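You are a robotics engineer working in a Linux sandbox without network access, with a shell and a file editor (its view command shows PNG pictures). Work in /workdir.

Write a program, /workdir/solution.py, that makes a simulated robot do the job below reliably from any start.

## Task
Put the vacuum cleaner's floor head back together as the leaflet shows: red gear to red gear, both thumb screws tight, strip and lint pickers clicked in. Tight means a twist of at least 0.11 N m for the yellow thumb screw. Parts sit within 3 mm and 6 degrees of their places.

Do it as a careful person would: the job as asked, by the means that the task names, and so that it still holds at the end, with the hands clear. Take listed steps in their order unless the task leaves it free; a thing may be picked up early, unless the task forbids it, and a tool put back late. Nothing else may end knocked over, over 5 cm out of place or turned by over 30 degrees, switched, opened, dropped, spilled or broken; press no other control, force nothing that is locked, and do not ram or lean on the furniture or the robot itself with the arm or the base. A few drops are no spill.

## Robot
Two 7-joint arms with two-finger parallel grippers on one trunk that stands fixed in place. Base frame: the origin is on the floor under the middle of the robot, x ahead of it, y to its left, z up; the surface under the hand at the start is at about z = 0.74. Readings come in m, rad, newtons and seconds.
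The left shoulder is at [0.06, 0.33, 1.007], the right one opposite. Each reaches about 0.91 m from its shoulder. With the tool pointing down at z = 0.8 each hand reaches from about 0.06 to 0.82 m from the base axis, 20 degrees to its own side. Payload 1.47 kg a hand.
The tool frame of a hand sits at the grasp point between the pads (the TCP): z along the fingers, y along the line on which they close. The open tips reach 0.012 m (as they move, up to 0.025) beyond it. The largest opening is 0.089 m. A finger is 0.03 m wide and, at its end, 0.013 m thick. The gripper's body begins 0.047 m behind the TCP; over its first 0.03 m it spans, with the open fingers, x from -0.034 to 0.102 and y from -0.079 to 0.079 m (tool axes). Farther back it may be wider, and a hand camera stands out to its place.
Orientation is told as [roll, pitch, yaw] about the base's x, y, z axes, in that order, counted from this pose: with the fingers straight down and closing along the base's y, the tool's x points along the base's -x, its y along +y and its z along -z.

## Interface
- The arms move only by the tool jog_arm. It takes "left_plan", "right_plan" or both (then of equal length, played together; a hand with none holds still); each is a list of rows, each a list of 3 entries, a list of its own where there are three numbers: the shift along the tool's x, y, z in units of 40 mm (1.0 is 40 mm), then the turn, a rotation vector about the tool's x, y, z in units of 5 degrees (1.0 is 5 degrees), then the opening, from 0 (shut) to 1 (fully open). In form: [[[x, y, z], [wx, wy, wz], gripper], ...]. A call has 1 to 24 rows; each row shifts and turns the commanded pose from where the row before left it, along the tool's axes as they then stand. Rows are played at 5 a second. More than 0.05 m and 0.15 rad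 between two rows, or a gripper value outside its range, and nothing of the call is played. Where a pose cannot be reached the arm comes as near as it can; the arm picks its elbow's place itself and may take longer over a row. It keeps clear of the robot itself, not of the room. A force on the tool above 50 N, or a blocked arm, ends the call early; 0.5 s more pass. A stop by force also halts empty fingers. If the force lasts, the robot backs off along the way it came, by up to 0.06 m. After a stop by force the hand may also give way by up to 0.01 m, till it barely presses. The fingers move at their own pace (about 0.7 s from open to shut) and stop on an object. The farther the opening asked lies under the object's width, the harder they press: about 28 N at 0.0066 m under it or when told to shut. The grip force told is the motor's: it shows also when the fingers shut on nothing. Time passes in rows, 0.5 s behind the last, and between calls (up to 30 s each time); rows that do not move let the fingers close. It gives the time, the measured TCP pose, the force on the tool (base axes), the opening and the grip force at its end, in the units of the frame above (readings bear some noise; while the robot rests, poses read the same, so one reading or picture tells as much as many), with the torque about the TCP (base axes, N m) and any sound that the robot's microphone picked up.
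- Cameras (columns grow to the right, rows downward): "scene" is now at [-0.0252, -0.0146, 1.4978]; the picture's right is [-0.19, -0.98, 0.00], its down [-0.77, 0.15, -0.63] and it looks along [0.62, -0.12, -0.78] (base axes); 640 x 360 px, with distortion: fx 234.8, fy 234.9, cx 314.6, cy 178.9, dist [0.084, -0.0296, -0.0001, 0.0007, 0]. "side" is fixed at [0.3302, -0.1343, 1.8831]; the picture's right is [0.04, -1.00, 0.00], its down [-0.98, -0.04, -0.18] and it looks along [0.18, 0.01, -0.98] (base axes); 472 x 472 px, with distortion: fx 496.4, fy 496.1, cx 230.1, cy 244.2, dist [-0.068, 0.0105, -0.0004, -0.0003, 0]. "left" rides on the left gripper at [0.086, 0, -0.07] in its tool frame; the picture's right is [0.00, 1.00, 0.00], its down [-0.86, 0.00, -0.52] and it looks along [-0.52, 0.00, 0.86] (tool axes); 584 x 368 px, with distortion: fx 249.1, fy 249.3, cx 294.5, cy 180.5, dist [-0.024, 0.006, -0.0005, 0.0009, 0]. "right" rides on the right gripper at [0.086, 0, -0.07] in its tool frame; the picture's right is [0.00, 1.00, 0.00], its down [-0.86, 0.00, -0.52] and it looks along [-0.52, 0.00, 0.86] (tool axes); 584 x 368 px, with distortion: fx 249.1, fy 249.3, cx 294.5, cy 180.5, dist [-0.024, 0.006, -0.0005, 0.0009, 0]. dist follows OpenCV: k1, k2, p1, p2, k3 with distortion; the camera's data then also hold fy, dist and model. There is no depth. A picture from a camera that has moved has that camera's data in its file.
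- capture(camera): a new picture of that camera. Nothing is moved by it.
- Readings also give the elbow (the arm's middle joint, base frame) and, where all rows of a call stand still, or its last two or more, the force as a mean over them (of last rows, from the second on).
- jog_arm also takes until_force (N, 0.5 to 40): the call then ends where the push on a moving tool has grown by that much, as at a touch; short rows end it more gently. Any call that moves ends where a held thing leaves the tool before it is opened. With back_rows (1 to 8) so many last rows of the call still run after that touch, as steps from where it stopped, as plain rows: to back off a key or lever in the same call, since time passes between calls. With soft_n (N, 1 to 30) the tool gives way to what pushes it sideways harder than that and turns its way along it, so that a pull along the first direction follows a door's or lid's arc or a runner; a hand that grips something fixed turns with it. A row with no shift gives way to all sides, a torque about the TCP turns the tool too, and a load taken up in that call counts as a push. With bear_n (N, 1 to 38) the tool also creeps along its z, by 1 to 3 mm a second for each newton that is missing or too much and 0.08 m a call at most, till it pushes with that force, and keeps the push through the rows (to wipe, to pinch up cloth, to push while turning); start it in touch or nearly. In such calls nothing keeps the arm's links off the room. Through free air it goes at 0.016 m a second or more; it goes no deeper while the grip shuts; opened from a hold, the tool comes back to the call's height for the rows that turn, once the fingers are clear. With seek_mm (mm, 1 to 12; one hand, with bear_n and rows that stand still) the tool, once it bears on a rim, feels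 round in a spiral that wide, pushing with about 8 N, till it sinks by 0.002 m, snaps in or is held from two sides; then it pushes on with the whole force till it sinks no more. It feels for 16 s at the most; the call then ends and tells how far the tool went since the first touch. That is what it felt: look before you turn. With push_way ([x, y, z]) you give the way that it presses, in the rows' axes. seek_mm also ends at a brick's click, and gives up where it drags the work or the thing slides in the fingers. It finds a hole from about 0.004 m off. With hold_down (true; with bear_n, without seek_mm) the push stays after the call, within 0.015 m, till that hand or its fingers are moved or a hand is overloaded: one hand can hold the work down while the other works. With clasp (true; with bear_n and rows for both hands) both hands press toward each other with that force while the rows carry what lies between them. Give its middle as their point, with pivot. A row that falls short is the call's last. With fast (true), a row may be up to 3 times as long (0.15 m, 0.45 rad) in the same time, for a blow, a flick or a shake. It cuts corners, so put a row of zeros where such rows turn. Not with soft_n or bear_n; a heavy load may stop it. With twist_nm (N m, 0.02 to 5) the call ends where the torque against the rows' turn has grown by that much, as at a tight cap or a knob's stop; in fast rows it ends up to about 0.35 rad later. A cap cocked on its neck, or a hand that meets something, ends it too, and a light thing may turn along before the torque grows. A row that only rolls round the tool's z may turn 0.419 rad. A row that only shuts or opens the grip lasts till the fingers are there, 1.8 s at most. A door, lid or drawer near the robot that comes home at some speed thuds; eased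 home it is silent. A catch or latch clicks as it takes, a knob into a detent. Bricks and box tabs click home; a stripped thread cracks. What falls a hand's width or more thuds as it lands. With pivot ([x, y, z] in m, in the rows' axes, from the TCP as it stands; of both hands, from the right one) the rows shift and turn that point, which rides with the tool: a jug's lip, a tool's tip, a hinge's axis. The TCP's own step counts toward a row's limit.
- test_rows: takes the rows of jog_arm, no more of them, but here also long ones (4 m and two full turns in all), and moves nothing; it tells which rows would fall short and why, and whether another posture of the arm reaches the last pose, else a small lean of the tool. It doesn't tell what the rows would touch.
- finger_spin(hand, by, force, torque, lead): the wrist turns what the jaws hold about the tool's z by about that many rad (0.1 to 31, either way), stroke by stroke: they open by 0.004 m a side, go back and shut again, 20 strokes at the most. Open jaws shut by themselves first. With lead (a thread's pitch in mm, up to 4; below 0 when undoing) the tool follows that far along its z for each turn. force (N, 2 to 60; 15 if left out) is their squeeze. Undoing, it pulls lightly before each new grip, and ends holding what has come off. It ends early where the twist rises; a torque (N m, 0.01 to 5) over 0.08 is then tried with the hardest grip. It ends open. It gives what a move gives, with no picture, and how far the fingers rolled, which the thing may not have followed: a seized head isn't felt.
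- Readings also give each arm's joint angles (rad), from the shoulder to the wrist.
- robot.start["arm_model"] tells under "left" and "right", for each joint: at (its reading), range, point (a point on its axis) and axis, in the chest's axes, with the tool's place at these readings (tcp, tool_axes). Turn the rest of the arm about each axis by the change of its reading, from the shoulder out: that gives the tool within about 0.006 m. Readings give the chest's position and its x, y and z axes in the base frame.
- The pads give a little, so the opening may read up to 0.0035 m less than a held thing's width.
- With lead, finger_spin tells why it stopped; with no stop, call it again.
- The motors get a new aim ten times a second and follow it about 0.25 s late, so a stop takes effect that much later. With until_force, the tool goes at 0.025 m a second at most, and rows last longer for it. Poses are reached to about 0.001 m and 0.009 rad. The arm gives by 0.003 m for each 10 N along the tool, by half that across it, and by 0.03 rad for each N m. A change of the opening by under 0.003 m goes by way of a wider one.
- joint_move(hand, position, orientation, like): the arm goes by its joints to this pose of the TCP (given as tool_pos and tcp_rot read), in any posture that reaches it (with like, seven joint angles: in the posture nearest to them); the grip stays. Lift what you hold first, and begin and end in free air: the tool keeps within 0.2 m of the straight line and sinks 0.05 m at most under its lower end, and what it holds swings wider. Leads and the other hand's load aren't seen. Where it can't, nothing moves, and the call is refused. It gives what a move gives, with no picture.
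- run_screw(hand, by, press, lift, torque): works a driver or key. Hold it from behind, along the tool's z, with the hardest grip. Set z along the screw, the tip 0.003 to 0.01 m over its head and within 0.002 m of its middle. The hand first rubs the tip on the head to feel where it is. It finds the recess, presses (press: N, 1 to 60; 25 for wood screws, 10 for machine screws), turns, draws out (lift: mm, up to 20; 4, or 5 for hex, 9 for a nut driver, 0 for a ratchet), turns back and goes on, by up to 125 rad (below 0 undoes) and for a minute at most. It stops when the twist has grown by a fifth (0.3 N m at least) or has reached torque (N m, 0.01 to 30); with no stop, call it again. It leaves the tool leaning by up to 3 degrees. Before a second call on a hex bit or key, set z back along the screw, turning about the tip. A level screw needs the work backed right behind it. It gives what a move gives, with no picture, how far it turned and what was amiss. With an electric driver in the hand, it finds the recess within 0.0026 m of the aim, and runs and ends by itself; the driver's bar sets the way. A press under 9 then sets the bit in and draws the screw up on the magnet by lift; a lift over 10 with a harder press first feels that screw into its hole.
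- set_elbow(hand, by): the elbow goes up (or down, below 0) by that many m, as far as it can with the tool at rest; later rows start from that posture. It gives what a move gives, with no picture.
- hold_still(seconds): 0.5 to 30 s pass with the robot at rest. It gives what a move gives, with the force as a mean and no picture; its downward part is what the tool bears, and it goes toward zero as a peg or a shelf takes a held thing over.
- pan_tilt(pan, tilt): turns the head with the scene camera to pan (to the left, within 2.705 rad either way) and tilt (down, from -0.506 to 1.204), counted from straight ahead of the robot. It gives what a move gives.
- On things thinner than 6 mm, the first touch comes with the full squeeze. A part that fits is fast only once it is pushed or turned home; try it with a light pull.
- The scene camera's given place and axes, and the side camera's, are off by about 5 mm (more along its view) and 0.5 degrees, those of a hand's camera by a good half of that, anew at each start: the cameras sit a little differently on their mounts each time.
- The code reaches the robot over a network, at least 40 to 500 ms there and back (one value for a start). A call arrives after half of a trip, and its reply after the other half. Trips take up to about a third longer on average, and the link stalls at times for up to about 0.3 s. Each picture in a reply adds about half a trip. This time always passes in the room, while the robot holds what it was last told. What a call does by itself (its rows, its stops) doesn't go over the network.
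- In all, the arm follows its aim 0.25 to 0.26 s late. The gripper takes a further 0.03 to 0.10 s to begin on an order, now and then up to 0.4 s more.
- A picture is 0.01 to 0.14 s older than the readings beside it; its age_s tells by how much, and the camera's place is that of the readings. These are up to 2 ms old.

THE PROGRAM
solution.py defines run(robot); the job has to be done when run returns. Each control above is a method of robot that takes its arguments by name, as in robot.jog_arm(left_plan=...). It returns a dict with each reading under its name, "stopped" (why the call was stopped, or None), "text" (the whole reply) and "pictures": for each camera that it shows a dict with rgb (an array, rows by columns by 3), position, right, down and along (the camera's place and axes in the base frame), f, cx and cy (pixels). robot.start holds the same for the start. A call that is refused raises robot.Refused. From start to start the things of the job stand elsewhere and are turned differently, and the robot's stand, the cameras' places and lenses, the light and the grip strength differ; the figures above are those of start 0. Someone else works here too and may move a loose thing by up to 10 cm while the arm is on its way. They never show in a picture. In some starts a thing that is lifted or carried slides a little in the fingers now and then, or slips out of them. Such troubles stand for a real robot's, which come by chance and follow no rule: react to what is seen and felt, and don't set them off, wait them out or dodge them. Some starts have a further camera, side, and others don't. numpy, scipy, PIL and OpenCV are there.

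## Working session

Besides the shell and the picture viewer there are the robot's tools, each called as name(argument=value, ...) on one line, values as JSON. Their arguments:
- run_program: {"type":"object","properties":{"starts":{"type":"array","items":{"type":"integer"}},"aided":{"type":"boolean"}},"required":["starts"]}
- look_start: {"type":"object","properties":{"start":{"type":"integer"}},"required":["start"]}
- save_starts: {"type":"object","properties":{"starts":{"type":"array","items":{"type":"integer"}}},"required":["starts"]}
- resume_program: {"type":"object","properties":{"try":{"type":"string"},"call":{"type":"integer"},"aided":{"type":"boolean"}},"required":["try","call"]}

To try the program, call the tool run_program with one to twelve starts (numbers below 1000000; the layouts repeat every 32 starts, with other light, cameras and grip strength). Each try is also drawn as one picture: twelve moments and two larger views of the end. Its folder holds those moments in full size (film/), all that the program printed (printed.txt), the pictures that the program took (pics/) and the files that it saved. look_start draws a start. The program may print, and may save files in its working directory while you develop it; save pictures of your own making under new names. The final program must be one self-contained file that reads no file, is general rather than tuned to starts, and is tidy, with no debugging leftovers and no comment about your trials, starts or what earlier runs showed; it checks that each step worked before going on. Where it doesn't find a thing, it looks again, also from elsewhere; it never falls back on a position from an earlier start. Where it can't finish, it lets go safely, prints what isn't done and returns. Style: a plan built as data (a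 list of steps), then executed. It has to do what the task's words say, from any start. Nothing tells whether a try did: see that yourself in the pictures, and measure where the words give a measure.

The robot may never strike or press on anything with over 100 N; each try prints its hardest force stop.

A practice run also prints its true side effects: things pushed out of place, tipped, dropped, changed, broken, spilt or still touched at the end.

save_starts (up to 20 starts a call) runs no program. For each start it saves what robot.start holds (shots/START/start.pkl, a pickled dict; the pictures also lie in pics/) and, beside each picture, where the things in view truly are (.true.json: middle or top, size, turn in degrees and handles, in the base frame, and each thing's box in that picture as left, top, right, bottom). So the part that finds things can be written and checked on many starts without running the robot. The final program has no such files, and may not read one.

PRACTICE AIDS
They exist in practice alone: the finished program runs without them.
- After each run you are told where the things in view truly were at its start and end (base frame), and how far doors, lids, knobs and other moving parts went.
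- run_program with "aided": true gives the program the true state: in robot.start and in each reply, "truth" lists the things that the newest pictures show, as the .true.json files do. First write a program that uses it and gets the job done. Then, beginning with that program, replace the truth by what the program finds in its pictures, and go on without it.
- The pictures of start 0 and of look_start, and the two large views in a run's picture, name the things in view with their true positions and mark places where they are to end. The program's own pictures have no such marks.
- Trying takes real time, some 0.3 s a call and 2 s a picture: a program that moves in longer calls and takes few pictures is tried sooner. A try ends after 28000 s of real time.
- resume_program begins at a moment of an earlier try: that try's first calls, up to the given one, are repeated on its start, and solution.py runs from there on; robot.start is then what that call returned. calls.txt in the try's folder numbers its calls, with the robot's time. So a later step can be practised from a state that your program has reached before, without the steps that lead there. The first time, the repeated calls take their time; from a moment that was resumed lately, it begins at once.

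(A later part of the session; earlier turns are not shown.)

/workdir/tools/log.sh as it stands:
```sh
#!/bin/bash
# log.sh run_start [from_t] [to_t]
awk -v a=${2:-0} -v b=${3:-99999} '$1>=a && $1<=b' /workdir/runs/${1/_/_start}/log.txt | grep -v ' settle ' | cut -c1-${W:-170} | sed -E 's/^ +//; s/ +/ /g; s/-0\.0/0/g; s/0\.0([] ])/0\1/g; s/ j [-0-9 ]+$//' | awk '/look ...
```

```bash
cd /workdir && cat src/i_work.py | sed -n 1,330p
```

```text
# ------------------------------------------------------------------ handling one part

Seating = namedtuple('Seating', 'kind seats mouth let_go tops click')
TOUCH, PUSH = 4.0, 10.0   # N
HOVER = 66.0              # mm over the table at which a load waits
PROUD = 1.6               # mm that a part may seem to stand over its seat
THREAD = 6.0              # mm that a thumb screw sinks as it is turned home


def take(bench, move):
    """Picks a thing up as the Move tells."""
    arm, thing, grasp, hold = move.arm, move.thing, move.grasp, move.hold
    goal = thing.pose @ hold.tool
    note('TAKE', thing.kind.name, arm.side, 'cost %.1f lean %.0f w %.0f' % (move.cost, lean_of(goal), grasp.width), show(thing.pose))  #dev
    bench.go(arm, backed(goal, 45), hold.gap, goal)
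    if not bench.confirm(thing, arm.look()):
        raise Trouble(f'the {thing.kind.name} is not where it was')
    goal = thing.pose @ hold.tool
    if not hand_fits(goal, hold.gap, bench.table, bench.bodies(thing), 0):
        raise Trouble(f'the {thing.kind.name} needs another grasp')
    arm.settle(backed(goal, 22), 0.7)
    met = arm.move(goal, 4, until_force=TOUCH + 1) and gap(arm.pose, goal)[0] > 2.5
    if met:
        arm.shunned.append(goal)
    else:
        arm.settle(goal, 0.5)
    if met or not -min(2.5, grasp.width / 2) < arm.grip(0) - grasp.width < 1.8:
        st(arm, 'bad grip', goal)  #dev
        arm.grip(hold.gap)
        arm.move(backed(goal, 45), 10)
        bench.missed.append(Thing(thing.kind, thing.pose))
        bench.forget(thing)
        raise Trouble(f'the fingers did not get the {thing.kind.name}')
    st(arm, 'shut', goal)  #dev
    bench.things.remove(thing)
    take_over(arm, thing, grasp, goal)
    if arm.move(raised(arm.aim, 25), 8, until_force=15):
        raise Trouble(f'the {thing.kind.name} did not come up')


def take_over(arm, thing, grasp, goal):
    """Makes a thing the load of the hand that has just shut on it, about at the goal."""
    error = inverse(arm.pose) @ goal
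    held = pose(error[:3, 3] * (1, 0, 1), turn_of(error) * (0, 1, 0)) @ inverse(grasp.tool)
    arm.load = Load(thing.kind, grasp.width, held, thing)
    arm.load.memorise(arm.look())


def has_load(bench, arm):
    """Whether the hand still holds its part; a part that has fallen is noted as lying below."""
    if arm.load and arm.opening < 0.5 * arm.load.width:
        note('DROPPED', arm.load.kind.name, show(arm.pose))  #dev
        bench.last_seen[arm.load.kind.name] = apply(arm.pose @ arm.load.held, arm.load.kind.shape.centre)
        arm.load = None
    return arm.load is not None


def look_at_load(bench, arm):
    view = arm.look()
    if not has_load(bench, arm):
        raise Trouble('the part slipped out of the fingers')
    arm.load.follow(view)
    return view


def bring(bench, arm, hover, goal):
    """Brings the load to a hovering pose. A wheel travels aslant, so that it cannot roll away should it fall."""
    load = arm.load
    if load.kind is WHEEL and tilt_of(WHEEL, arm.aim @ load.held) < FALLEN and gap(arm.aim, hover)[0] > 40:
        slants = [shift(z=25) @ turn(x=side * 28) @ shift(z=-25) for side in SIDES]
        slant = min(slants, key=lambda one: max(arm.overreach(T @ one) for T in (arm.aim, hover)))
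        arm.move(arm.drawn_in(raised(arm.aim @ slant, 5)))
        bench.go(arm, hover @ slant)
    bench.go(arm, hover, None, goal)


def carry(bench, arm, place, let_go, aside=0.0):
    """Carries the load to well over a place, and so far (m) beyond it.

    Returns the part's turn in that place and how far (mm) short of it to stop.
    """
    load = arm.load
    for _ in range(4):
        choices = reachable(arm, load.kind.alike, place, inverse(load.held))
        hold = (hold_to_place(place, load.width, choices, let_go, bench.table, bench.bodies())
                or hold_to_place(raised(place, 1.5), load.width, choices, let_go, bench.table, bench.bodies(), 0))
        if hold is None:
            break
        goal = place @ hold.tool
        hover = moved(goal, (aside, 0, bench.table + HOVER * MM - load.kind.shape.lowest(place)))
        note('carry', 'lean %.0f stop %.1f' % (lean_of(goal), hold.gap))  #dev
        try:
            bring(bench, arm, hover, goal)
            return hold.tool @ load.held, hold.gap
        except Trouble:
            if not any(bad is goal for bad in arm.shunned):
                raise
    raise Trouble(f'the {load.kind.name} cannot be brought to its place as it is held')


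def lower(bench, arm, goal, stop):
    """Lowers the load till it touches, or is stop mm over the goal."""
    arm.settle(level_with(goal, arm.aim), 0.4)
    st(arm, 'hover', goal)  #dev
    arm.heard = ''
    arm.move(raised(goal, stop - 1.5), 2, until_force=TOUCH)
    st(arm, 'touch', goal)  #dev
    if not has_load(bench, arm):
        raise Trouble('the part slipped out of the fingers')


def release(bench, arm):
    """Lets go of the load and draws the hand back."""
    arm.ease()
    roomy = hand_fits(arm.pose, arm.load.width + 9, bench.table, bench.bodies(), 1.0)
    arm.grip(arm.load.width + (9 if roomy else 4.5))
    arm.load = None
    arm.move(backed(arm.aim, 45), 8)


def set_down(bench, arm, place, let_go):
    """Sets the load down loose as this Thing; unless it stands upright then, it has to be looked for."""
    load = arm.load
    alike, stop = carry(bench, arm, place.pose, let_go)
    view = look_at_load(bench, arm)
    if place.base and not bench.confirm(place.base, view, arm.hiding()):
        raise Trouble(f'the {place.base.kind.name} is not where it was')
    goal = place.pose @ alike @ inverse(load.held)
    arm.settle(level_with(goal, arm.aim), 1.0)
    arm.move(raised(goal, 14 + stop), 6, until_force=TOUCH)
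    lower(bench, arm, goal, stop + 1 if stop else -2)
    if place.base and arm.pose[2, 3] - goal[2, 3] > (stop + 2) * MM:
        arm.bear(6, 1.4, seek_mm=3)
    height = (arm.pose[2, 3] - goal[2, 3]) / MM
    release(bench, arm)
    bench.things.append(Thing(place.kind, place.pose, place.base))
    if abs(height) > 4 or tilt_of(place.kind, place.pose) > 1:
        bench.forget(bench.things[-1])


def line_up(bench, arm, seat, seating):
    """Brings the load to just over the mouth of a seat. Returns the tool's goal and how far short to stop."""
    load = arm.load
    covers = load.kind is PLATE   # it would hide the housing from right above
    for _ in range(4):
        alike, stop = carry(bench, arm, bench.housing.pose @ seat, seating.let_go, 0.08 * covers)
        planned = bench.housing.pose @ seat @ alike @ inverse(load.held)
        for spread in (9, 3):
            view = look_at_load(bench, arm)
            hidden = covers and spread == 3
            if not (hidden or bench.sight_housing(view, spread, arm.hiding()) or bench.vouched):
                raise Trouble('the housing is not where it was')
            goal = bench.housing.pose @ seat @ alike @ inverse(load.held)
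            if not agree(goal, planned, 10, 4):
                break
            if spread == 3:
                return goal, stop
            if arm.move(level_with(goal, arm.aim), LADEN[0]) or arm.move(raised(goal, seating.mouth + 5), 8):
                break
    raise Trouble(f'the {load.kind.name} cannot be lined up')


def snapped(sounds):
    """Whether a part that has made these sounds is clicked in now."""
    return sounds.rfind('snap') > sounds.rfind('pop')


def insert(bench, arm, seat, seating):
    """Puts the load into a seat, feeling for the way in where it meets a rim."""
    for reach, leeway in ((2.5, 1.0), (3.5, 1.0), (5.0, np.inf)):
        goal, stop = line_up(bench, arm, seat, seating)
        lower(bench, arm, goal, stop)

        def is_in(slack):
            return snapped(arm.heard) or arm.pose[2, 3] - goal[2, 3] < (slack + 1.3) * MM

        if not (snapped(arm.heard) if seating.click else is_in(stop)):
            arm.bear(PUSH, 1.4)
            st(arm, 'bear', goal)  #dev
        if not is_in(stop):
            arm.bear(PUSH, 1.4, seek_mm=reach)
            st(arm, 'bear', goal)  #dev
        if not has_load(bench, arm):
            raise Trouble('the part slipped out of the fingers')
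        if is_in(max(stop, min(leeway, seating.let_go))):
            release(bench, arm)
            bench.things.append(Thing(seating.kind, bench.housing.pose @ seat, bench.housing))
            bench.things[-1].sounds, bench.vouched = arm.heard, False
            return bench.check_housing(arm)
        arm.move(raised(arm.pose, seating.mouth + 8), 4)
    raise Trouble(f'the {seating.kind.name} does not go in')


def press(bench, part, point, force):
    """Presses on a point of a part's top with shut finger tips, and rubs round if that stands too high.

    Returns the arm and how high (mm) the point stands then.
    """
    finger = best_finger(bench.arms, pose(point) @ turn(z=yaw_of(part.pose)), 0 * UP, bench.table, bench.bodies(part))
    if not finger:
        return None, 0.0
    arm, goal = finger
    bench.go(arm, raised(goal, 18), 0, goal)
    arm.settle(raised(goal, 15), 1.0)
    arm.heard = ''
    if arm.move(raised(goal, -5), 2, until_force=TOUCH):
        arm.bear(force)
        if force > PUSH and arm.pose[2, 3] - goal[2, 3] > PROUD * MM:
            arm.bear(force, 1.4, seek_mm=4)
    st(arm, 'press', goal)  #dev
    height = (arm.pose[2, 3] - goal[2, 3]) / MM
    arm.move(raised(arm.pose, 35), 8)
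    part.sounds += arm.heard
    return arm, height


def feel_seat(bench, part, seat, seating):
    """Presses a part home. It counts as built in if it is then level with its seat, and clicked in if it must be."""
    part.pose, heights, arm = bench.housing.pose @ seat, [0.0], None
    for force in (PUSH, 1.8 * PUSH) if seating.tops else ():
        points = apply(part.pose, np.array(seating.tops) * MM)
        arms, heights = zip(*(press(bench, part, point, force) for point in points))
        arm = arms[-1]
        if min(heights) < -2.5 or (max(heights) < PROUD and snapped(part.sounds) == seating.click):
            break
    note('FELT', part.kind.name, _f(heights), repr(part.sounds))  #dev
    seated = max(heights) < PROUD and snapped(part.sounds) == seating.click
    if seated:
        felt = Thing(part.kind, part.pose, bench.housing)
    else:
        felt = Thing(part.kind, raised(part.pose, np.mean(heights)))
    felt.felt = True
    bench.things[bench.things.index(part)] = felt
    if min(heights) < -2.5 or max(heights) - min(heights) > 5:
        bench.forget(felt)
    if arm:
        bench.check_housing(arm)


# ------------------------------------------------------------------ parts that cannot go straight to their seats

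DIRECT = 9.0   # a move that costs more than this goes by way of a stopover, if there is one


def table_places(bench, kind, near, rests, yaws, others, room):
    """Things in these rests on free spots of the table, with room (mm) round them; the nearest to a point first."""
    places = (spot @ turn(z=yaw) @ resting(kind, rest)
              for spot in bench.free_spots(near) for yaw in yaws for rest in rests)
    return (Thing(kind, where) for where in places
            if bench.on_table(kind.shape, where) and not touches(kind.shape, where, others, room))


def resting_places(bench, kind, near, yaw, others):
    """Costs and Things for where a part can be left upright: in the free nests made for it, and on the table."""
    base_kind, nests = NESTS.get(kind.name, (None, []))
    nested = [Thing(kind, base.pose @ nest, base) for base in bench.all(base_kind) for nest in nests]
    nested = [place for place in nested if not touches(kind.shape, raised(place.pose, 2), others, -1.5)
              and all(np.linalg.norm(place.centre - other.centre) > 15 * MM for other in bench.all(kind))]
    loose = table_places(bench, kind, near, [UPRIGHT], yaw + np.arange(0, 180, 45), others, 25)
    shaky = 5.0 if kind in (WHEEL, STRIP, ROLLER) else 0.0
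    return [(0.0, place) for place in nested] + [(shaky, place) for place in itertools.islice(loose, 0, 60, 3)]


def stopover(bench, part, target, let_go):
    """The best Move of a part to an upright rest from where it gets to the target, or None."""
    others = bench.bodies(part)
    places = resting_places(bench, part.kind, (part.centre + target.centre) / 2, yaw_of(target.pose), others)
    onward = ((cost, place, best_move(bench.arms, place, [(0, target)], let_go, bench.table, others))
              for cost, place in places)
    useful = itertools.islice(((cost + 2 * move.cost, place) for cost, place, move in onward if move), 5)
    return best_move(bench.arms, part, list(useful), 0, bench.table, others)


def tumble(bench, part):
    """The Move that brings a fallen part to a free spot, as nearly upright as a hand can turn it; or None."""
    kind, others = part.kind, bench.bodies(part)
    tilt = int(tilt_of(kind, part.pose))
    aloft = Thing(kind, raised(part.pose, 60))
    if tilt <= FALLEN or not best_move(bench.arms, part, [(0, aloft)], 0, bench.table, others):
        return None
    for left in range(max(tilt - 95, 0) // 10 * 10, tilt + 5, 10):
        places = table_places(bench, kind, part.centre, [turn(x=left), turn(y=left)], range(0, 360, 90), others, 55)
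        nearest = [(0, place) for place in itertools.islice(places, 8)]
        move = best_move(bench.arms, part, nearest, 8, bench.table, others)
        if move:
            note('TUMBLE', tilt, left)  #dev
            return move
    return None


def ways_out(bench, part):
    """Level directions in which a part would get into the open, each with its room (mm); the likeliest first."""
    shape, others = part.kind.shape, bench.bodies(part)
    yaws = yaw_of(part.pose) + np.array((90, -90)) if part.kind is ROLLER else range(0, 360, 15)
    ways = np.array([turn(z=yaw)[:3, 0] for yaw in yaws])
    room = np.array([next((far for far in range(4, 44, 4)
                           if touches(shape, moved(raised(part.pose, 2), way * far * MM), others, 0)), 44)
                     for way in ways])
    open_side = room @ ways + 100 * (bench.housing.centre + (0.08, 0, 0) - part.centre)
    merit = room * (1.2 + ways @ open_side / np.linalg.norm(open_side))
    for centre, travel in bench.dragged:
        if np.linalg.norm(centre - part.centre) < 6 * MM:
            merit[ways @ travel > 0.6 * np.linalg.norm(travel)] *= 0.3
    return [(ways[k], room[k]) for k in np.argsort(-merit)]


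def strokes(bench, part):
    """Points of a part for a finger to bear on, each with the shift that draws the part toward the open."""
    points = apply(part.pose, part.kind.shape.edges(apply(inverse(part.pose), part.centre + (10, 7, 0)))[0])
    top = points[points[:, 2] > points[:, 2].max() - 2 * MM]
    for way, room in ways_out(bench, part)[:12]:
        if part.kind is ROLLER:   # it rolls under the finger, which therefore begins beyond its top
            for point in apply(part.pose, patch((0, 60, -60), [0], [0])):
                yield point + (12.7 * UP - 7.4 * way) * MM, 16 * MM * way
        else:
            yield (*top.mean(axis=0)[:2], top[:, 2].max()), np.clip(room - 3, 8, 22) * MM * way


def drag(bench, part):
    """Draws a part that no grasp gets at toward the open, with shut finger tips on its top."""
    for point, travel in strokes(bench, part):
        finger = best_finger(bench.arms, pose(point) @ turn(z=yaw_of(bench.housing.pose)), travel, bench.table,
                             bench.bodies(part))
        if finger:
            break
    else:
        bench.forget(part)
        raise Trouble(f'no finger gets at the {part.kind.name}')
```

```bash
cd /workdir && cat src/d_arm.py; ls; cat tools/k.sh; ls -d */032* 2>/dev/null | head
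```

```text
# ------------------------------------------------------------------ moving an arm

class Trouble(Exception):
    """A step went otherwise than planned."""


class Stuck(Exception):
    """There is no use in trying again."""


def attempt(action, *arguments):
    """Whether the action went through without trouble, and its pictures gave something to reckon with."""
    try:
        action(*arguments)
        return True
    except (Trouble, ValueError, IndexError) as trouble:
        print(f'  {trouble}')
        return False


WRIST_BEHIND, WRIST_ASIDE, ARM_LENGTH = 0.247, 0.076, 0.640
GIVE = np.array([0.15, 0.15, 0.3]) * MM   # how far the arm yields to a newton, along the tool's axes


def tool_pose(position, yaw=0.0, pitch=0.0, roll=0.0):
    """A tool pose; with no pitch and roll the fingers point down."""
    return pose(position) @ turn(z=yaw) @ turn(x=roll, y=pitch) @ TOOL_DOWN


def yaw_and_lean(T):
    """Splits a tool's orientation into its yaw and a lean about a level axis (degrees)."""
    x, y, z, w = Rotation.from_matrix((T @ TOOL_DOWN)[:3, :3]).as_quat()
    yaw = wrap(np.degrees(2 * np.arctan2(z, w)))
    return yaw, np.degrees(turn_of(turn(z=-yaw) @ T @ TOOL_DOWN))[:2]


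def backed(T, millimetres):
    """The tool pose drawn back along its fingers."""
    return T @ shift(z=-millimetres)


class Arm:
    """One arm with its gripper and camera."""

    def __init__(self, robot, side):
        self.robot, self.side = robot, side
        self.reply = robot.start
        self.shoulder = (np.array(robot.start['chest position']) + np.array(robot.start['chest axes']).T
                         @ robot.start['arm_model'][side]['point'][0])
        self.aim, self.doubt = self.pose, 1.0
        self.lens = Lens()
        self.asked = min(self.opening, FULL_OPENING)
        self.load = None
        self.heard = ''
        self.shunned = []   # poses that proved out of reach or obstructed

    # -- readings

    def reading(self, name):
        return self.reply[f'{self.side}_{name}']

    @property
    def pose(self):
        return (pose(self.reading('tool_pos'), Rotation.from_euler('xyz', self.reading('tcp_rot')).as_rotvec())
                @ TOOL_DOWN)

    @property
    def opening(self):
        return self.reading('grip_width') / MM

    @property
    def joints(self):
        return np.degrees(self.reading('joint angles'))

    @property
    def wound(self):
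        """Whether the upper arm has turned so far that its joints limit the reach."""
        return abs(self.joints[2]) > 60

    @property
    def force(self):
        return np.array(self.reply.get(f'{self.side}_mean force', self.reading('force')))

    def carried(self, opening=0.0):
        """The hand, opened at least so far, and its load, each with its pose in the tool frame."""
        hand = hand_shape(round(max(self.opening, opening))), np.eye(4)
        return [hand] + ([(self.load.kind.shape, self.load.held)] if self.load else [])

    def hiding(self):
        """The load, if there is one, as a thing that hides others."""
        return [(self.load.kind.shape, self.pose @ self.load.held)] if self.load else []

    def call(self, name, **arguments):
        try:
            self.reply = getattr(self.robot, name)(**arguments)
        except self.robot.Refused as refusal:
            raise Trouble(f'{name} was refused: {refusal}') from refusal
        self.heard += ' '.join(line for line in self.reply['text'].splitlines() if line.startswith('heard'))
        return self.reply

    def resync(self):
        """After a call that ended by itself, the aim is known only from the readings."""
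        here = self.pose
        self.aim, self.doubt = here @ pose(-GIVE * (self.force @ here[:3, :3])), 1.0

    def look(self):
        """A picture from the hand's camera at rest."""
        self.play([self.aim] * 2)
        picture = self.robot.capture(camera=self.side)['pictures'][self.side]
        return View(picture, self.lens, self.pose, self.opening + (3 if self.load else 0))

    # -- reach

    def overreach(self, T):
        """By how much (m) the wrist would be too far from the shoulder."""
        flange = T[:3, 3] - WRIST_BEHIND * T[:3, 2] - self.shoulder
        axial = flange @ T[:3, 2]
        return np.hypot(axial, np.linalg.norm(flange - axial * T[:3, 2]) - WRIST_ASIDE) - ARM_LENGTH

    def drawn_in(self, T):
        """The pose, drawn level toward the shoulder as far as the reach demands."""
        inward = (self.shoulder - T[:3, 3]) * (1, 1, 0)
        for _ in range(4):
            T = moved(T, inward / np.linalg.norm(inward) * max(self.overreach(T), 0))
        return T

    def wrist_spins(self, goal):
        """The two changes of yaw that lead to the goal, each with its bother, the lesser first."""
        change = wrap(yaw_and_lean(goal)[0] - yaw_and_lean(self.aim)[0])
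        here, there = (np.degrees(np.arctan2(*(T[:3, 3] - self.shoulder)[1::-1])) for T in (self.aim, goal))
        model = self.robot.start['arm_model'][self.side]
        sense = np.sign(np.dot(model['axis'][6], model['tool_axes'][2]))
        low, high = np.degrees(model['range'][6])
        joint = self.joints[6] - (low + high) / 2

        def bother(spin):
            spare = (high - low) / 2 - abs(joint - sense * (spin - there + here))
            return abs(spin) + 15 * max(25 - spare, 0)

        return sorted((bother(spin), spin) for spin in (change, change - np.copysign(360, change)))

    # -- rows

    @staticmethod
    def line(start, goal, step=40.0, spin=None):
        """Poses along the straight way, about step (mm) apart; spin is the change of yaw."""
        (yaw, lean), (last_yaw, last_lean) = yaw_and_lean(start), yaw_and_lean(goal)
        spin = wrap(last_yaw - yaw) if spin is None else spin
        count = int(np.ceil(max(gap(start, goal)[0] / step,
                                np.hypot(spin, np.linalg.norm(last_lean - lean)) / 8.0) - 1e-6))
        return [tool_pose(start[:3, 3] + t * (goal[:3, 3] - start[:3, 3]), yaw + t * spin,
                          *(lean + t * (last_lean - lean))[::-1]) for t in np.arange(1, count + 1) / count]

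    def _rows(self, aims):
        steps = [inverse(a) @ b for a, b in zip([self.aim] + aims, aims)]
        return [[(s[:3, 3] / 0.04).tolist(), (np.degrees(turn_of(s)) / 5).tolist(), self.asked / FULL_OPENING]
                for s in steps]

    def play(self, aims, **options):
        """Plays the aims as rows. Returns why it was stopped, or None."""
        aims = [T for a, b in zip([self.aim] + aims, aims) for T in self.line(a, b, 48.0)[:-1] + [b]]
        for first in range(0, len(aims), 24):
            chunk = aims[first:first + 24]
            moving = gap(self.aim, chunk[-1])[0] > 1.0
            reply = self.call('jog_arm', **{f'{self.side}_plan': self._rows(chunk)}, **options)
            self.aim = chunk[-1]
            distance, angle = gap(self.aim, self.pose)
            if reply['stopped'] or 'bear_n' in options or 'soft_n' in options or distance > 8 or angle > 2:
                self.resync()
            elif moving:
                self._learn_aim(distance)
            if reply['stopped']:
                return reply['stopped']
        return None

    def _learn_aim(self, distance):
        if (distance < 2.5 or self.doubt > 0.3) and np.linalg.norm(self.force) < 2.5:
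            gain = self.doubt / (self.doubt + 0.5)
            error = inverse(self.aim) @ self.pose
            self.aim = self.aim @ pose(gain * error[:3, 3], gain * turn_of(error))
            self.doubt = self.doubt * (1 - gain) + 0.01

    def move(self, goal, step=40.0, **options):
        """Goes straight to the goal. Returns why it was stopped, or None."""
        return self.play(self.line(self.aim, goal, step), **options)

    def can_follow(self, aims):
        aims = aims[::-1][::(len(aims) - 1) // 24 + 1][::-1]
        try:
            return 'would fall short' not in self.robot.test_rows(**{f'{self.side}_plan': self._rows(aims)})['text']
        except self.robot.Refused:
            return False

    def raise_elbow(self):
        """Left to itself, the upper arm would wind up till a joint is at its end."""
        if abs(self.joints[2]) > 20:
            self.call('set_elbow', hand=self.side, by=0.3)
            self.resync()

    def swing(self, goal, joints):
        """Goes, if it can, by the joints to a goal in free air, in the posture nearest to these angles (degrees)."""
        try:
            self.call('joint_move', hand=self.side, position=goal[:3, 3].tolist(), like=np.radians(joints).tolist(),
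                      orientation=Rotation.from_matrix((goal @ TOOL_DOWN)[:3, :3]).as_euler('xyz').tolist())
        except Trouble:
            note('NO SWING', _f(self.joints))  #dev
            return
        self.resync()

    def settle(self, goal, within=0.3, tries=3):
        """Corrects the tool's place until its reading is level with the goal within so many mm."""
        self.move(goal, 10.0)
        for _ in range(tries):
            error = goal[:3, 3] - self.pose[:3, 3]
            if np.linalg.norm(error[:2]) < within * MM and abs(error[2]) < 2 * within * MM + 0.3 * MM:
                break
            self.play([moved(self.aim, 0.7 * error)])
            note('      settle', _f(error * 1e3), _f((goal[:3, 3] - self.pose[:3, 3]) * 1e3))  #dev

    def bear(self, force, seconds=1.0, **options):
        """Pushes straight down with this force (N)."""
        self.play([self.aim] * round(5 * seconds), bear_n=force, push_way=(-self.aim[2, :3]).tolist(), **options)

    def ease(self):
        """Pushes only lightly, so that nothing is pulled out again."""
        excess = max(1 - 3.0 / max(np.linalg.norm(self.force), 1e-6), 0)
        self.move(moved(self.aim, excess * (self.pose[:3, 3] - self.aim[:3, 3])))

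    def grip(self, opening):
        """Sets the fingers to this opening (mm) and waits for them."""
        self.asked = float(np.clip(opening, 0, FULL_OPENING))
        self.play([self.aim])
        return self.opening


def viewpoint(target, distance, yaw=0.0, slant=31.2):
    """The tool pose whose camera looks at the target from this far, slanting from the vertical."""
    camera = tool_pose((0, 0, 0), yaw, 31.2 - slant) @ CAMERA
    camera[:3, 3] = target - distance * camera[:3, 2]
    return camera @ inverse(CAMERA)
exp
mk.sh
pics
runs
shots
solution.py
src
start0
tools
view
#!/bin/bash
/workdir/tools/log.sh $1 $2 $3 | grep -E "${K:-admit|doubt|TAKE|TUMBLE|DRAG|LETGO|DROPPED|PRINT|inspect}" | sed -E 's/(#[0-9]+[lr] )*(#[0-9]+[lr] )/\2/; s/bearing |thumb |lint |rubber |brush |sole //' | cut -c1-${C:-115}
runs/032_start129
runs/032_start135
runs/032_start137
runs/032_start140
runs/032_start143
runs/032_start147
runs/032_start148
runs/032_start151
```

```bash
cd /workdir && cat src/i_work.py | sed -n 330,560p
```

```text
        raise Trouble(f'no finger gets at the {part.kind.name}')
    arm, goal = finger
    note('DRAG', part.kind.name, arm.side, _f(travel * 1e3), 'lean %.0f' % lean_of(goal))  #dev
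    bench.go(arm, raised(goal, 18), 0, goal)
    bench.dragged.append((part.centre, travel))
    bench.forget(part)
    arm.settle(raised(goal, 15), 1.0)
    touched = arm.move(raised(goal, -6), 2, until_force=2)
    st(arm, 'on top', goal)  #dev
    if touched:
        arm.play(arm.line(arm.aim, moved(arm.aim, travel), 1.2), bear_n=3.5, push_way=(-arm.aim[2, :3]).tolist())
    else:
        bench.missed.append(part)
    st(arm, 'dragged', goal)  #dev
    arm.move(raised(arm.pose, 30), 5)


def hand_over(bench, strip):
    """One hand takes the strip, which lies flat, by its edges; the other takes it from there by its faces."""
    moves = []
    for grasp, arm in itertools.product(BY_THE_EDGES, bench.arms):
        choices = reachable(arm, STRIP.alike, strip.pose, grasp.tool)
        hold = hold_to_take(strip, grasp.width, choices, bench.table, bench.bodies(strip))
        if hold:
            moves.append(Move(grasp.cost + hold.cost, arm, strip, grasp, hold, None))
    if not moves:
        return drag(bench, strip)
    move = min(moves, key=lambda one: one.cost)
    giver, taker = move.arm, next(arm for arm in bench.arms if arm is not move.arm)
    take(bench, move)
    meeting = np.array([bench.housing.pose[0, 3] + 0.06, 0, bench.table + 0.09])
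    leaning = pose(meeting) @ turn(x=-45 if giver.side == 'left' else 45)
    offer = min((leaning @ half @ TOOL_DOWN @ backed(np.eye(4), 25) for half in HALF_TURN),
                key=lambda goal: giver.wrist_spins(goal)[0][0])
    bench.go(giver, moved(offer, (meeting - apply(offer @ giver.load.held, STRIP.shape.centre)) * (1, 0, 0)))
    look_at_load(bench, giver)
    offered = Thing(STRIP, giver.pose @ giver.load.held)
    beside = 88 - np.linalg.norm(apply(giver.load.held, STRIP.shape.centre)[0]) / MM
    grasp = off_centre(beside, 0, 14.5, 4, 3.7)[0]
    goal = max((offered.pose @ alike @ grasp.tool for alike in STRIP.alike),
               key=lambda T: gap(T, giver.pose)[0] - 100 * T[2, 2])
    bench.travel(taker, backed(goal, 100), 26, goal)
    if taker.move(backed(goal, 30), 10, until_force=TOUCH + 2):
        raise Trouble('the hands do not meet as planned')
    taker.settle(backed(goal, 25), 0.7)
    taker.move(goal, 4, until_force=TOUCH + 1)
    taker.settle(goal, 0.5)
    passed = abs(taker.grip(0) - grasp.width) < 2
    st(taker, 'taken over', goal)  #dev
    leaver = giver if passed else taker
    leaver.grip(30)
    leaver.move(backed(leaver.aim, 100), 10)
    if not passed:
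        raise Trouble('the strip did not pass to the other hand')
    giver.load = None
    take_over(taker, offered, grasp, goal)
    return taker


def put_away(bench, arm):
    """Frees a hand after trouble: its load is set down on a free spot, or else where it came from."""
    arm.resync()
    if has_load(bench, arm):
        load, others = arm.load, bench.bodies()
        now = arm.pose @ load.held
        places = sorted(resting_places(bench, load.kind, now[:3, 3], yaw_of(now), others), key=lambda pair: pair[0])
        for place in [place for _, place in places] + [load.origin]:
            choices = reachable(arm, load.kind.alike, place.pose, inverse(load.held))
            if hold_to_place(place.pose, load.width, choices, 0, bench.table, others):
                return set_down(bench, arm, place, 0)
        raise Trouble(f'there is no place for the {load.kind.name}')


def let_down(bench, arm):
    """The last resort to free a hand: over a free spot it sinks, as it is, till it touches, and opens."""
    arm.resync()
    if has_load(bench, arm):
        kind, now = arm.load.kind, arm.pose @ arm.load.held
        centre = apply(now, kind.shape.centre)
        places = table_places(bench, kind, centre, [UPRIGHT], [yaw_of(now)], bench.bodies(), 30)
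        goals = [moved(arm.aim, (place.centre - centre) * (1, 1, 0)) for place in itertools.islice(places, 0, 30, 5)]
        any(attempt(bench.go, arm, goal) for goal in goals)
        if not arm.move(moved(arm.aim, UP * (bench.table - arm.aim[2, 3])), 4, until_force=TOUCH):
            raise Trouble(f'there is nothing below to bear the {kind.name}')
        bench.last_seen[kind.name] = apply(arm.pose @ arm.load.held, kind.shape.centre)
        release(bench, arm)


# ------------------------------------------------------------------ the steps

def survey(bench):
    """Finds all things and learns how the cameras are mounted."""
    right, left = bench.arms
    bench.things, bench.overview = [], []
    bench.look_over(right)
    for kind in (HOUSING, LEAFLET):
        if not bench.spot(kind, bench.overview, WORK_AREA):
            bench.hunt(kind)
    bench.calibrate(right)
    bench.forget(bench.all(LEAFLET)[0])
    if not bench.spot(LEAFLET, bench.overview, WORK_AREA):
        bench.hunt(LEAFLET)
    bench.look_over(left)
    bench.calibrate(left)
    for kinds in ((PLATE, STAND, HOLDER), (ROLLER, STRIP, WHEEL, SCREW, PICKER, BLOCK)):
        for kind in [kind for kind in kinds if not bench.spot(kind, bench.overview, WORK_AREA)]:
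            bench.hunt(kind, untouched=True)
    sideways = np.concatenate([apply(where, shape.points)[:, 1] for shape, where in bench.bodies()])
    bench.span = sideways.min() - 0.03, sideways.max() + 0.03


def next_move(bench, parts, targets, let_go):
    """The part and the target to go on with, and the Move that joins them (None if no single one does)."""
    moves = {(part, target): best_move(bench.arms, part, [(0, target)], let_go, bench.table, bench.bodies(part))
             for part in parts for target in targets}

    def cost(pair):
        return moves[pair].cost if moves[pair] else 40

    pairings = [list(zip(parts, order)) for order in itertools.permutations(targets)]
    part, target = min(min(pairings, key=lambda pairs: sum(map(cost, pairs))), key=cost)
    return part, target, moves[part, target]


def advance(bench, parts, seats, seating):
    """Brings one of the loose parts into one of the free seats, or at least to where that is easier."""
    targets = {Thing(seating.kind, bench.housing.pose @ seat): seat for seat in seats}
    part, target, move = next_move(bench, parts, list(targets), seating.let_go)
    detour = stopover(bench, part, target, seating.let_go) if move is None or move.cost > DIRECT else None
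    if detour:
        take(bench, detour)
        set_down(bench, detour.arm, detour.place, 0)
    elif move:
        take(bench, move)
        insert(bench, move.arm, targets[target], seating)
    elif part.kind is STRIP and tilt_of(STRIP, part.pose) > 45:
        taker = hand_over(bench, part)
        if taker:
            insert(bench, taker, targets[target], seating)
    else:
        detour = tumble(bench, part)
        if detour:
            take(bench, detour)
            set_down(bench, detour.arm, detour.place, 8)
        else:
            drag(bench, part)


def sits_in(part, seat):
    """Whether a part is in a seat, if perhaps not at its right height."""
    return any(same_pose(part.kind, raised(seat, lift), part.pose, 2.5, 8) for lift in (-5, -2, 1, 4))


def build_in(bench, seating):
    """Fills the seats with parts of one kind."""
    kind = seating.kind
    while bench.time < bench.deadline:
        bench.hunt(kind)
        seated = [(part, seat) for part in bench.all(kind) for seat in seating.seats
                  if sits_in(part, bench.housing.pose @ seat)]
        unfelt = [(part, seat) for part, seat in seated if not part.felt]
        loose = [part for part in bench.all(kind) if part.base is not bench.housing]
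        if unfelt:
            feel_seat(bench, *unfelt[0], seating)
        elif loose:
            filled = [seat for part, seat in seated if part not in loose]
            advance(bench, loose, [seat for seat in seating.seats if not any(seat is one for one in filled)], seating)
        else:
            return
    raise Stuck(f'the {kind.name} does not get into its seat')


def screw_height(bench, arm, screw):
    """How far (mm) the view from here shows a screw above where it stood in its hole, or None if it isn't there."""
    view = arm.look()
    bench.sight_housing(view, 4)
    where, score = recognise([view], SCREW, screw.pose, (0.4, 0.4, 9, 0.5, 0.5, 0.5), bench.bodies(screw), tint=0.5)
    note('SCREW', delta(where, screw.pose, 1), '%.2f' % score)  #dev
    return (where[2, 3] - screw.pose[2, 3]) / MM if score > 0.3 else None


def turn_home(bench, screw, torque):
    """Turns a thumb screw that stands in its hole till it is down and has twice taken the twist."""
    over_head = shift(z=17.5 + tip_reach(22.4)) @ TOOL_DOWN
    options = [(cost, arm, tool) for arm in bench.arms for cost, tool in reachable(arm, ANY_YAW, screw.pose, over_head)]
    if not options:
        raise Trouble('no hand reaches a thumb screw')
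    _, arm, tool = min(options, key=lambda option: option[0])
    bench.go(arm, raised(screw.pose @ tool, 25), 34, screw.pose @ tool)
    twisted = 0
    for _ in range(12):
        height = screw_height(bench, arm, screw)
        if height is None:
            arm.move(raised(arm.aim, 35), 8)
            bench.forget(screw)
            raise Trouble('a thumb screw is not in its hole')
        down = height < 2.5 - THREAD
        if down and twisted > 1:
            arm.move(raised(arm.aim, 35), 8)
            return
        goal = tool_pose(raised(screw.pose @ over_head, max(height, -THREAD))[:3, 3], yaw_and_lean(arm.aim)[0])
        arm.move(goal, 4, until_force=TOUCH)
        arm.settle(goal, 0.3)
        way = -0.5 if twisted > 1 else 1.0
        reply = arm.call('finger_spin', hand=arm.side, by=12.6 * way, torque=torque, lead=np.sign(way))
        arm.resync()
        st(arm, 'spun', goal)  #dev
        arm.grip(34)
        twisted = twisted + 1 if way > 0 and 'twist' in (reply['stopped'] or '') else 0
    raise Trouble('a thumb screw does not get tight')


def tighten(bench, seating, torque):
    """Turns the thumb screws home with this twist (N m)."""
    build_in(bench, seating)
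    for screw in bench.all(SCREW):
        if screw not in bench.tight:
            turn_home(bench, screw, torque)
            bench.tight.append(screw)
```

```bash
cd /workdir && tools/log.sh 032_140 600 760 | cut -c1-200 | head -80; ls runs/032_start140; grep -n -i "force" runs/032_start140/calls.txt | head
```

```text
#60r #61l #62l #63l #64l 641.2 inspect wheel [814.2 245.9 752.0][0 0 20]
#65l #66l #67l 665.2 inspect wheel [674.2 449.1 752.0][0 0 40]
#68r #69r #70r #71r #72r #73r #74r 744.3 inspect wheel [967.9 -538.7 752.0][0 0 160]
744.3 doubt wheel [440.8 -65.7 757.7][-55.8 -48.9 -85.3] 0.42
calls.txt
film
film.png
log.txt
looks.pkl
pics
printed.txt
solution.py
```

```bash
cd /workdir && cat tools/log.sh; awk '{print}' runs/032_start140/calls.txt | awk '{ for(i=1;i<=NF;i++) if ($i ~ /^[0-9]+\.[0-9]+/ ) {t=$i; break}; print }' | sed -n 1,3p | cut -c1-250; grep -n -E "6[6-9][0-9]\.[0-9]|7[0-4][0-9]\.[0-9]" runs/032_start140/calls.txt | cut -c1-220 | head -70
```

```text
#!/bin/bash
# log.sh run_start [from_t] [to_t]
awk -v a=${2:-0} -v b=${3:-99999} '$1>=a && $1<=b' /workdir/runs/${1/_/_start}/log.txt | grep -v ' settle ' | cut -c1-${W:-170} | sed -E 's/^ +//; s/ +/ /g; s/-0\.0/0/g; s/0\.0([] ])/0\1/g; s/ j [-0-9 ]+$//' | awk '/look #/{printf "%s%s ",$3,substr($4,1,1); next}{print}'
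1 0.2 s test_rows
2 2.6 s jog_arm
3 9.4 s joint_move
431:431 661.7 s jog_arm
432:432 662.7 s jog_arm
433:433 664.2 s set_elbow
434:434 665.2 s jog_arm
435:435 665.3 s capture
436:436 669.6 s test_rows
437:437 675.0 s jog_arm
438:438 676.6 s jog_arm
439:439 676.8 s test_rows
440:440 678.4 s jog_arm
441:441 679.2 s jog_arm
442:442 680.1 s set_elbow
443:443 681.2 s jog_arm
444:444 681.3 s capture
445:445 681.6 s test_rows
446:446 683.5 s jog_arm
447:447 684.3 s jog_arm
448:448 685.3 s jog_arm
449:449 685.4 s capture
450:450 685.8 s test_rows
451:451 687.8 s jog_arm
452:452 688.0 s test_rows
453:453 690.0 s jog_arm
454:454 690.2 s test_rows
455:455 695.3 s jog_arm
456:456 695.4 s test_rows
457:457 697.3 s jog_arm
458:458 697.4 s test_rows
459:459 699.7 s jog_arm
460:460 699.9 s test_rows
461:461 705.4 s jog_arm
462:462 707.0 s jog_arm
463:463 708.6 s joint_move
464:464 708.7 s test_rows
465:465 714.0 s jog_arm
466:466 715.2 s jog_arm
467:467 716.1 s set_elbow
468:468 717.1 s jog_arm
469:469 717.3 s capture
470:470 717.5 s test_rows
471:471 722.9 s jog_arm
472:472 724.1 s jog_arm
473:473 724.9 s jog_arm
474:474 725.9 s jog_arm
475:475 726.0 s capture
476:476 726.4 s test_rows
477:477 728.0 s jog_arm
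478:478 729.0 s jog_arm
479:479 730.1 s jog_arm
480:480 730.2 s capture
481:481 730.4 s test_rows
482:482 733.9 s jog_arm
483:483 735.1 s jog_arm
484:484 736.1 s jog_arm
485:485 736.2 s capture
486:486 736.5 s test_rows
487:487 741.1 s jog_arm
488:488 742.1 s jog_arm
489:489 743.3 s set_elbow
490:490 744.3 s jog_arm
491:491 744.4 s capture
492:492 748.8 s test_rows
```

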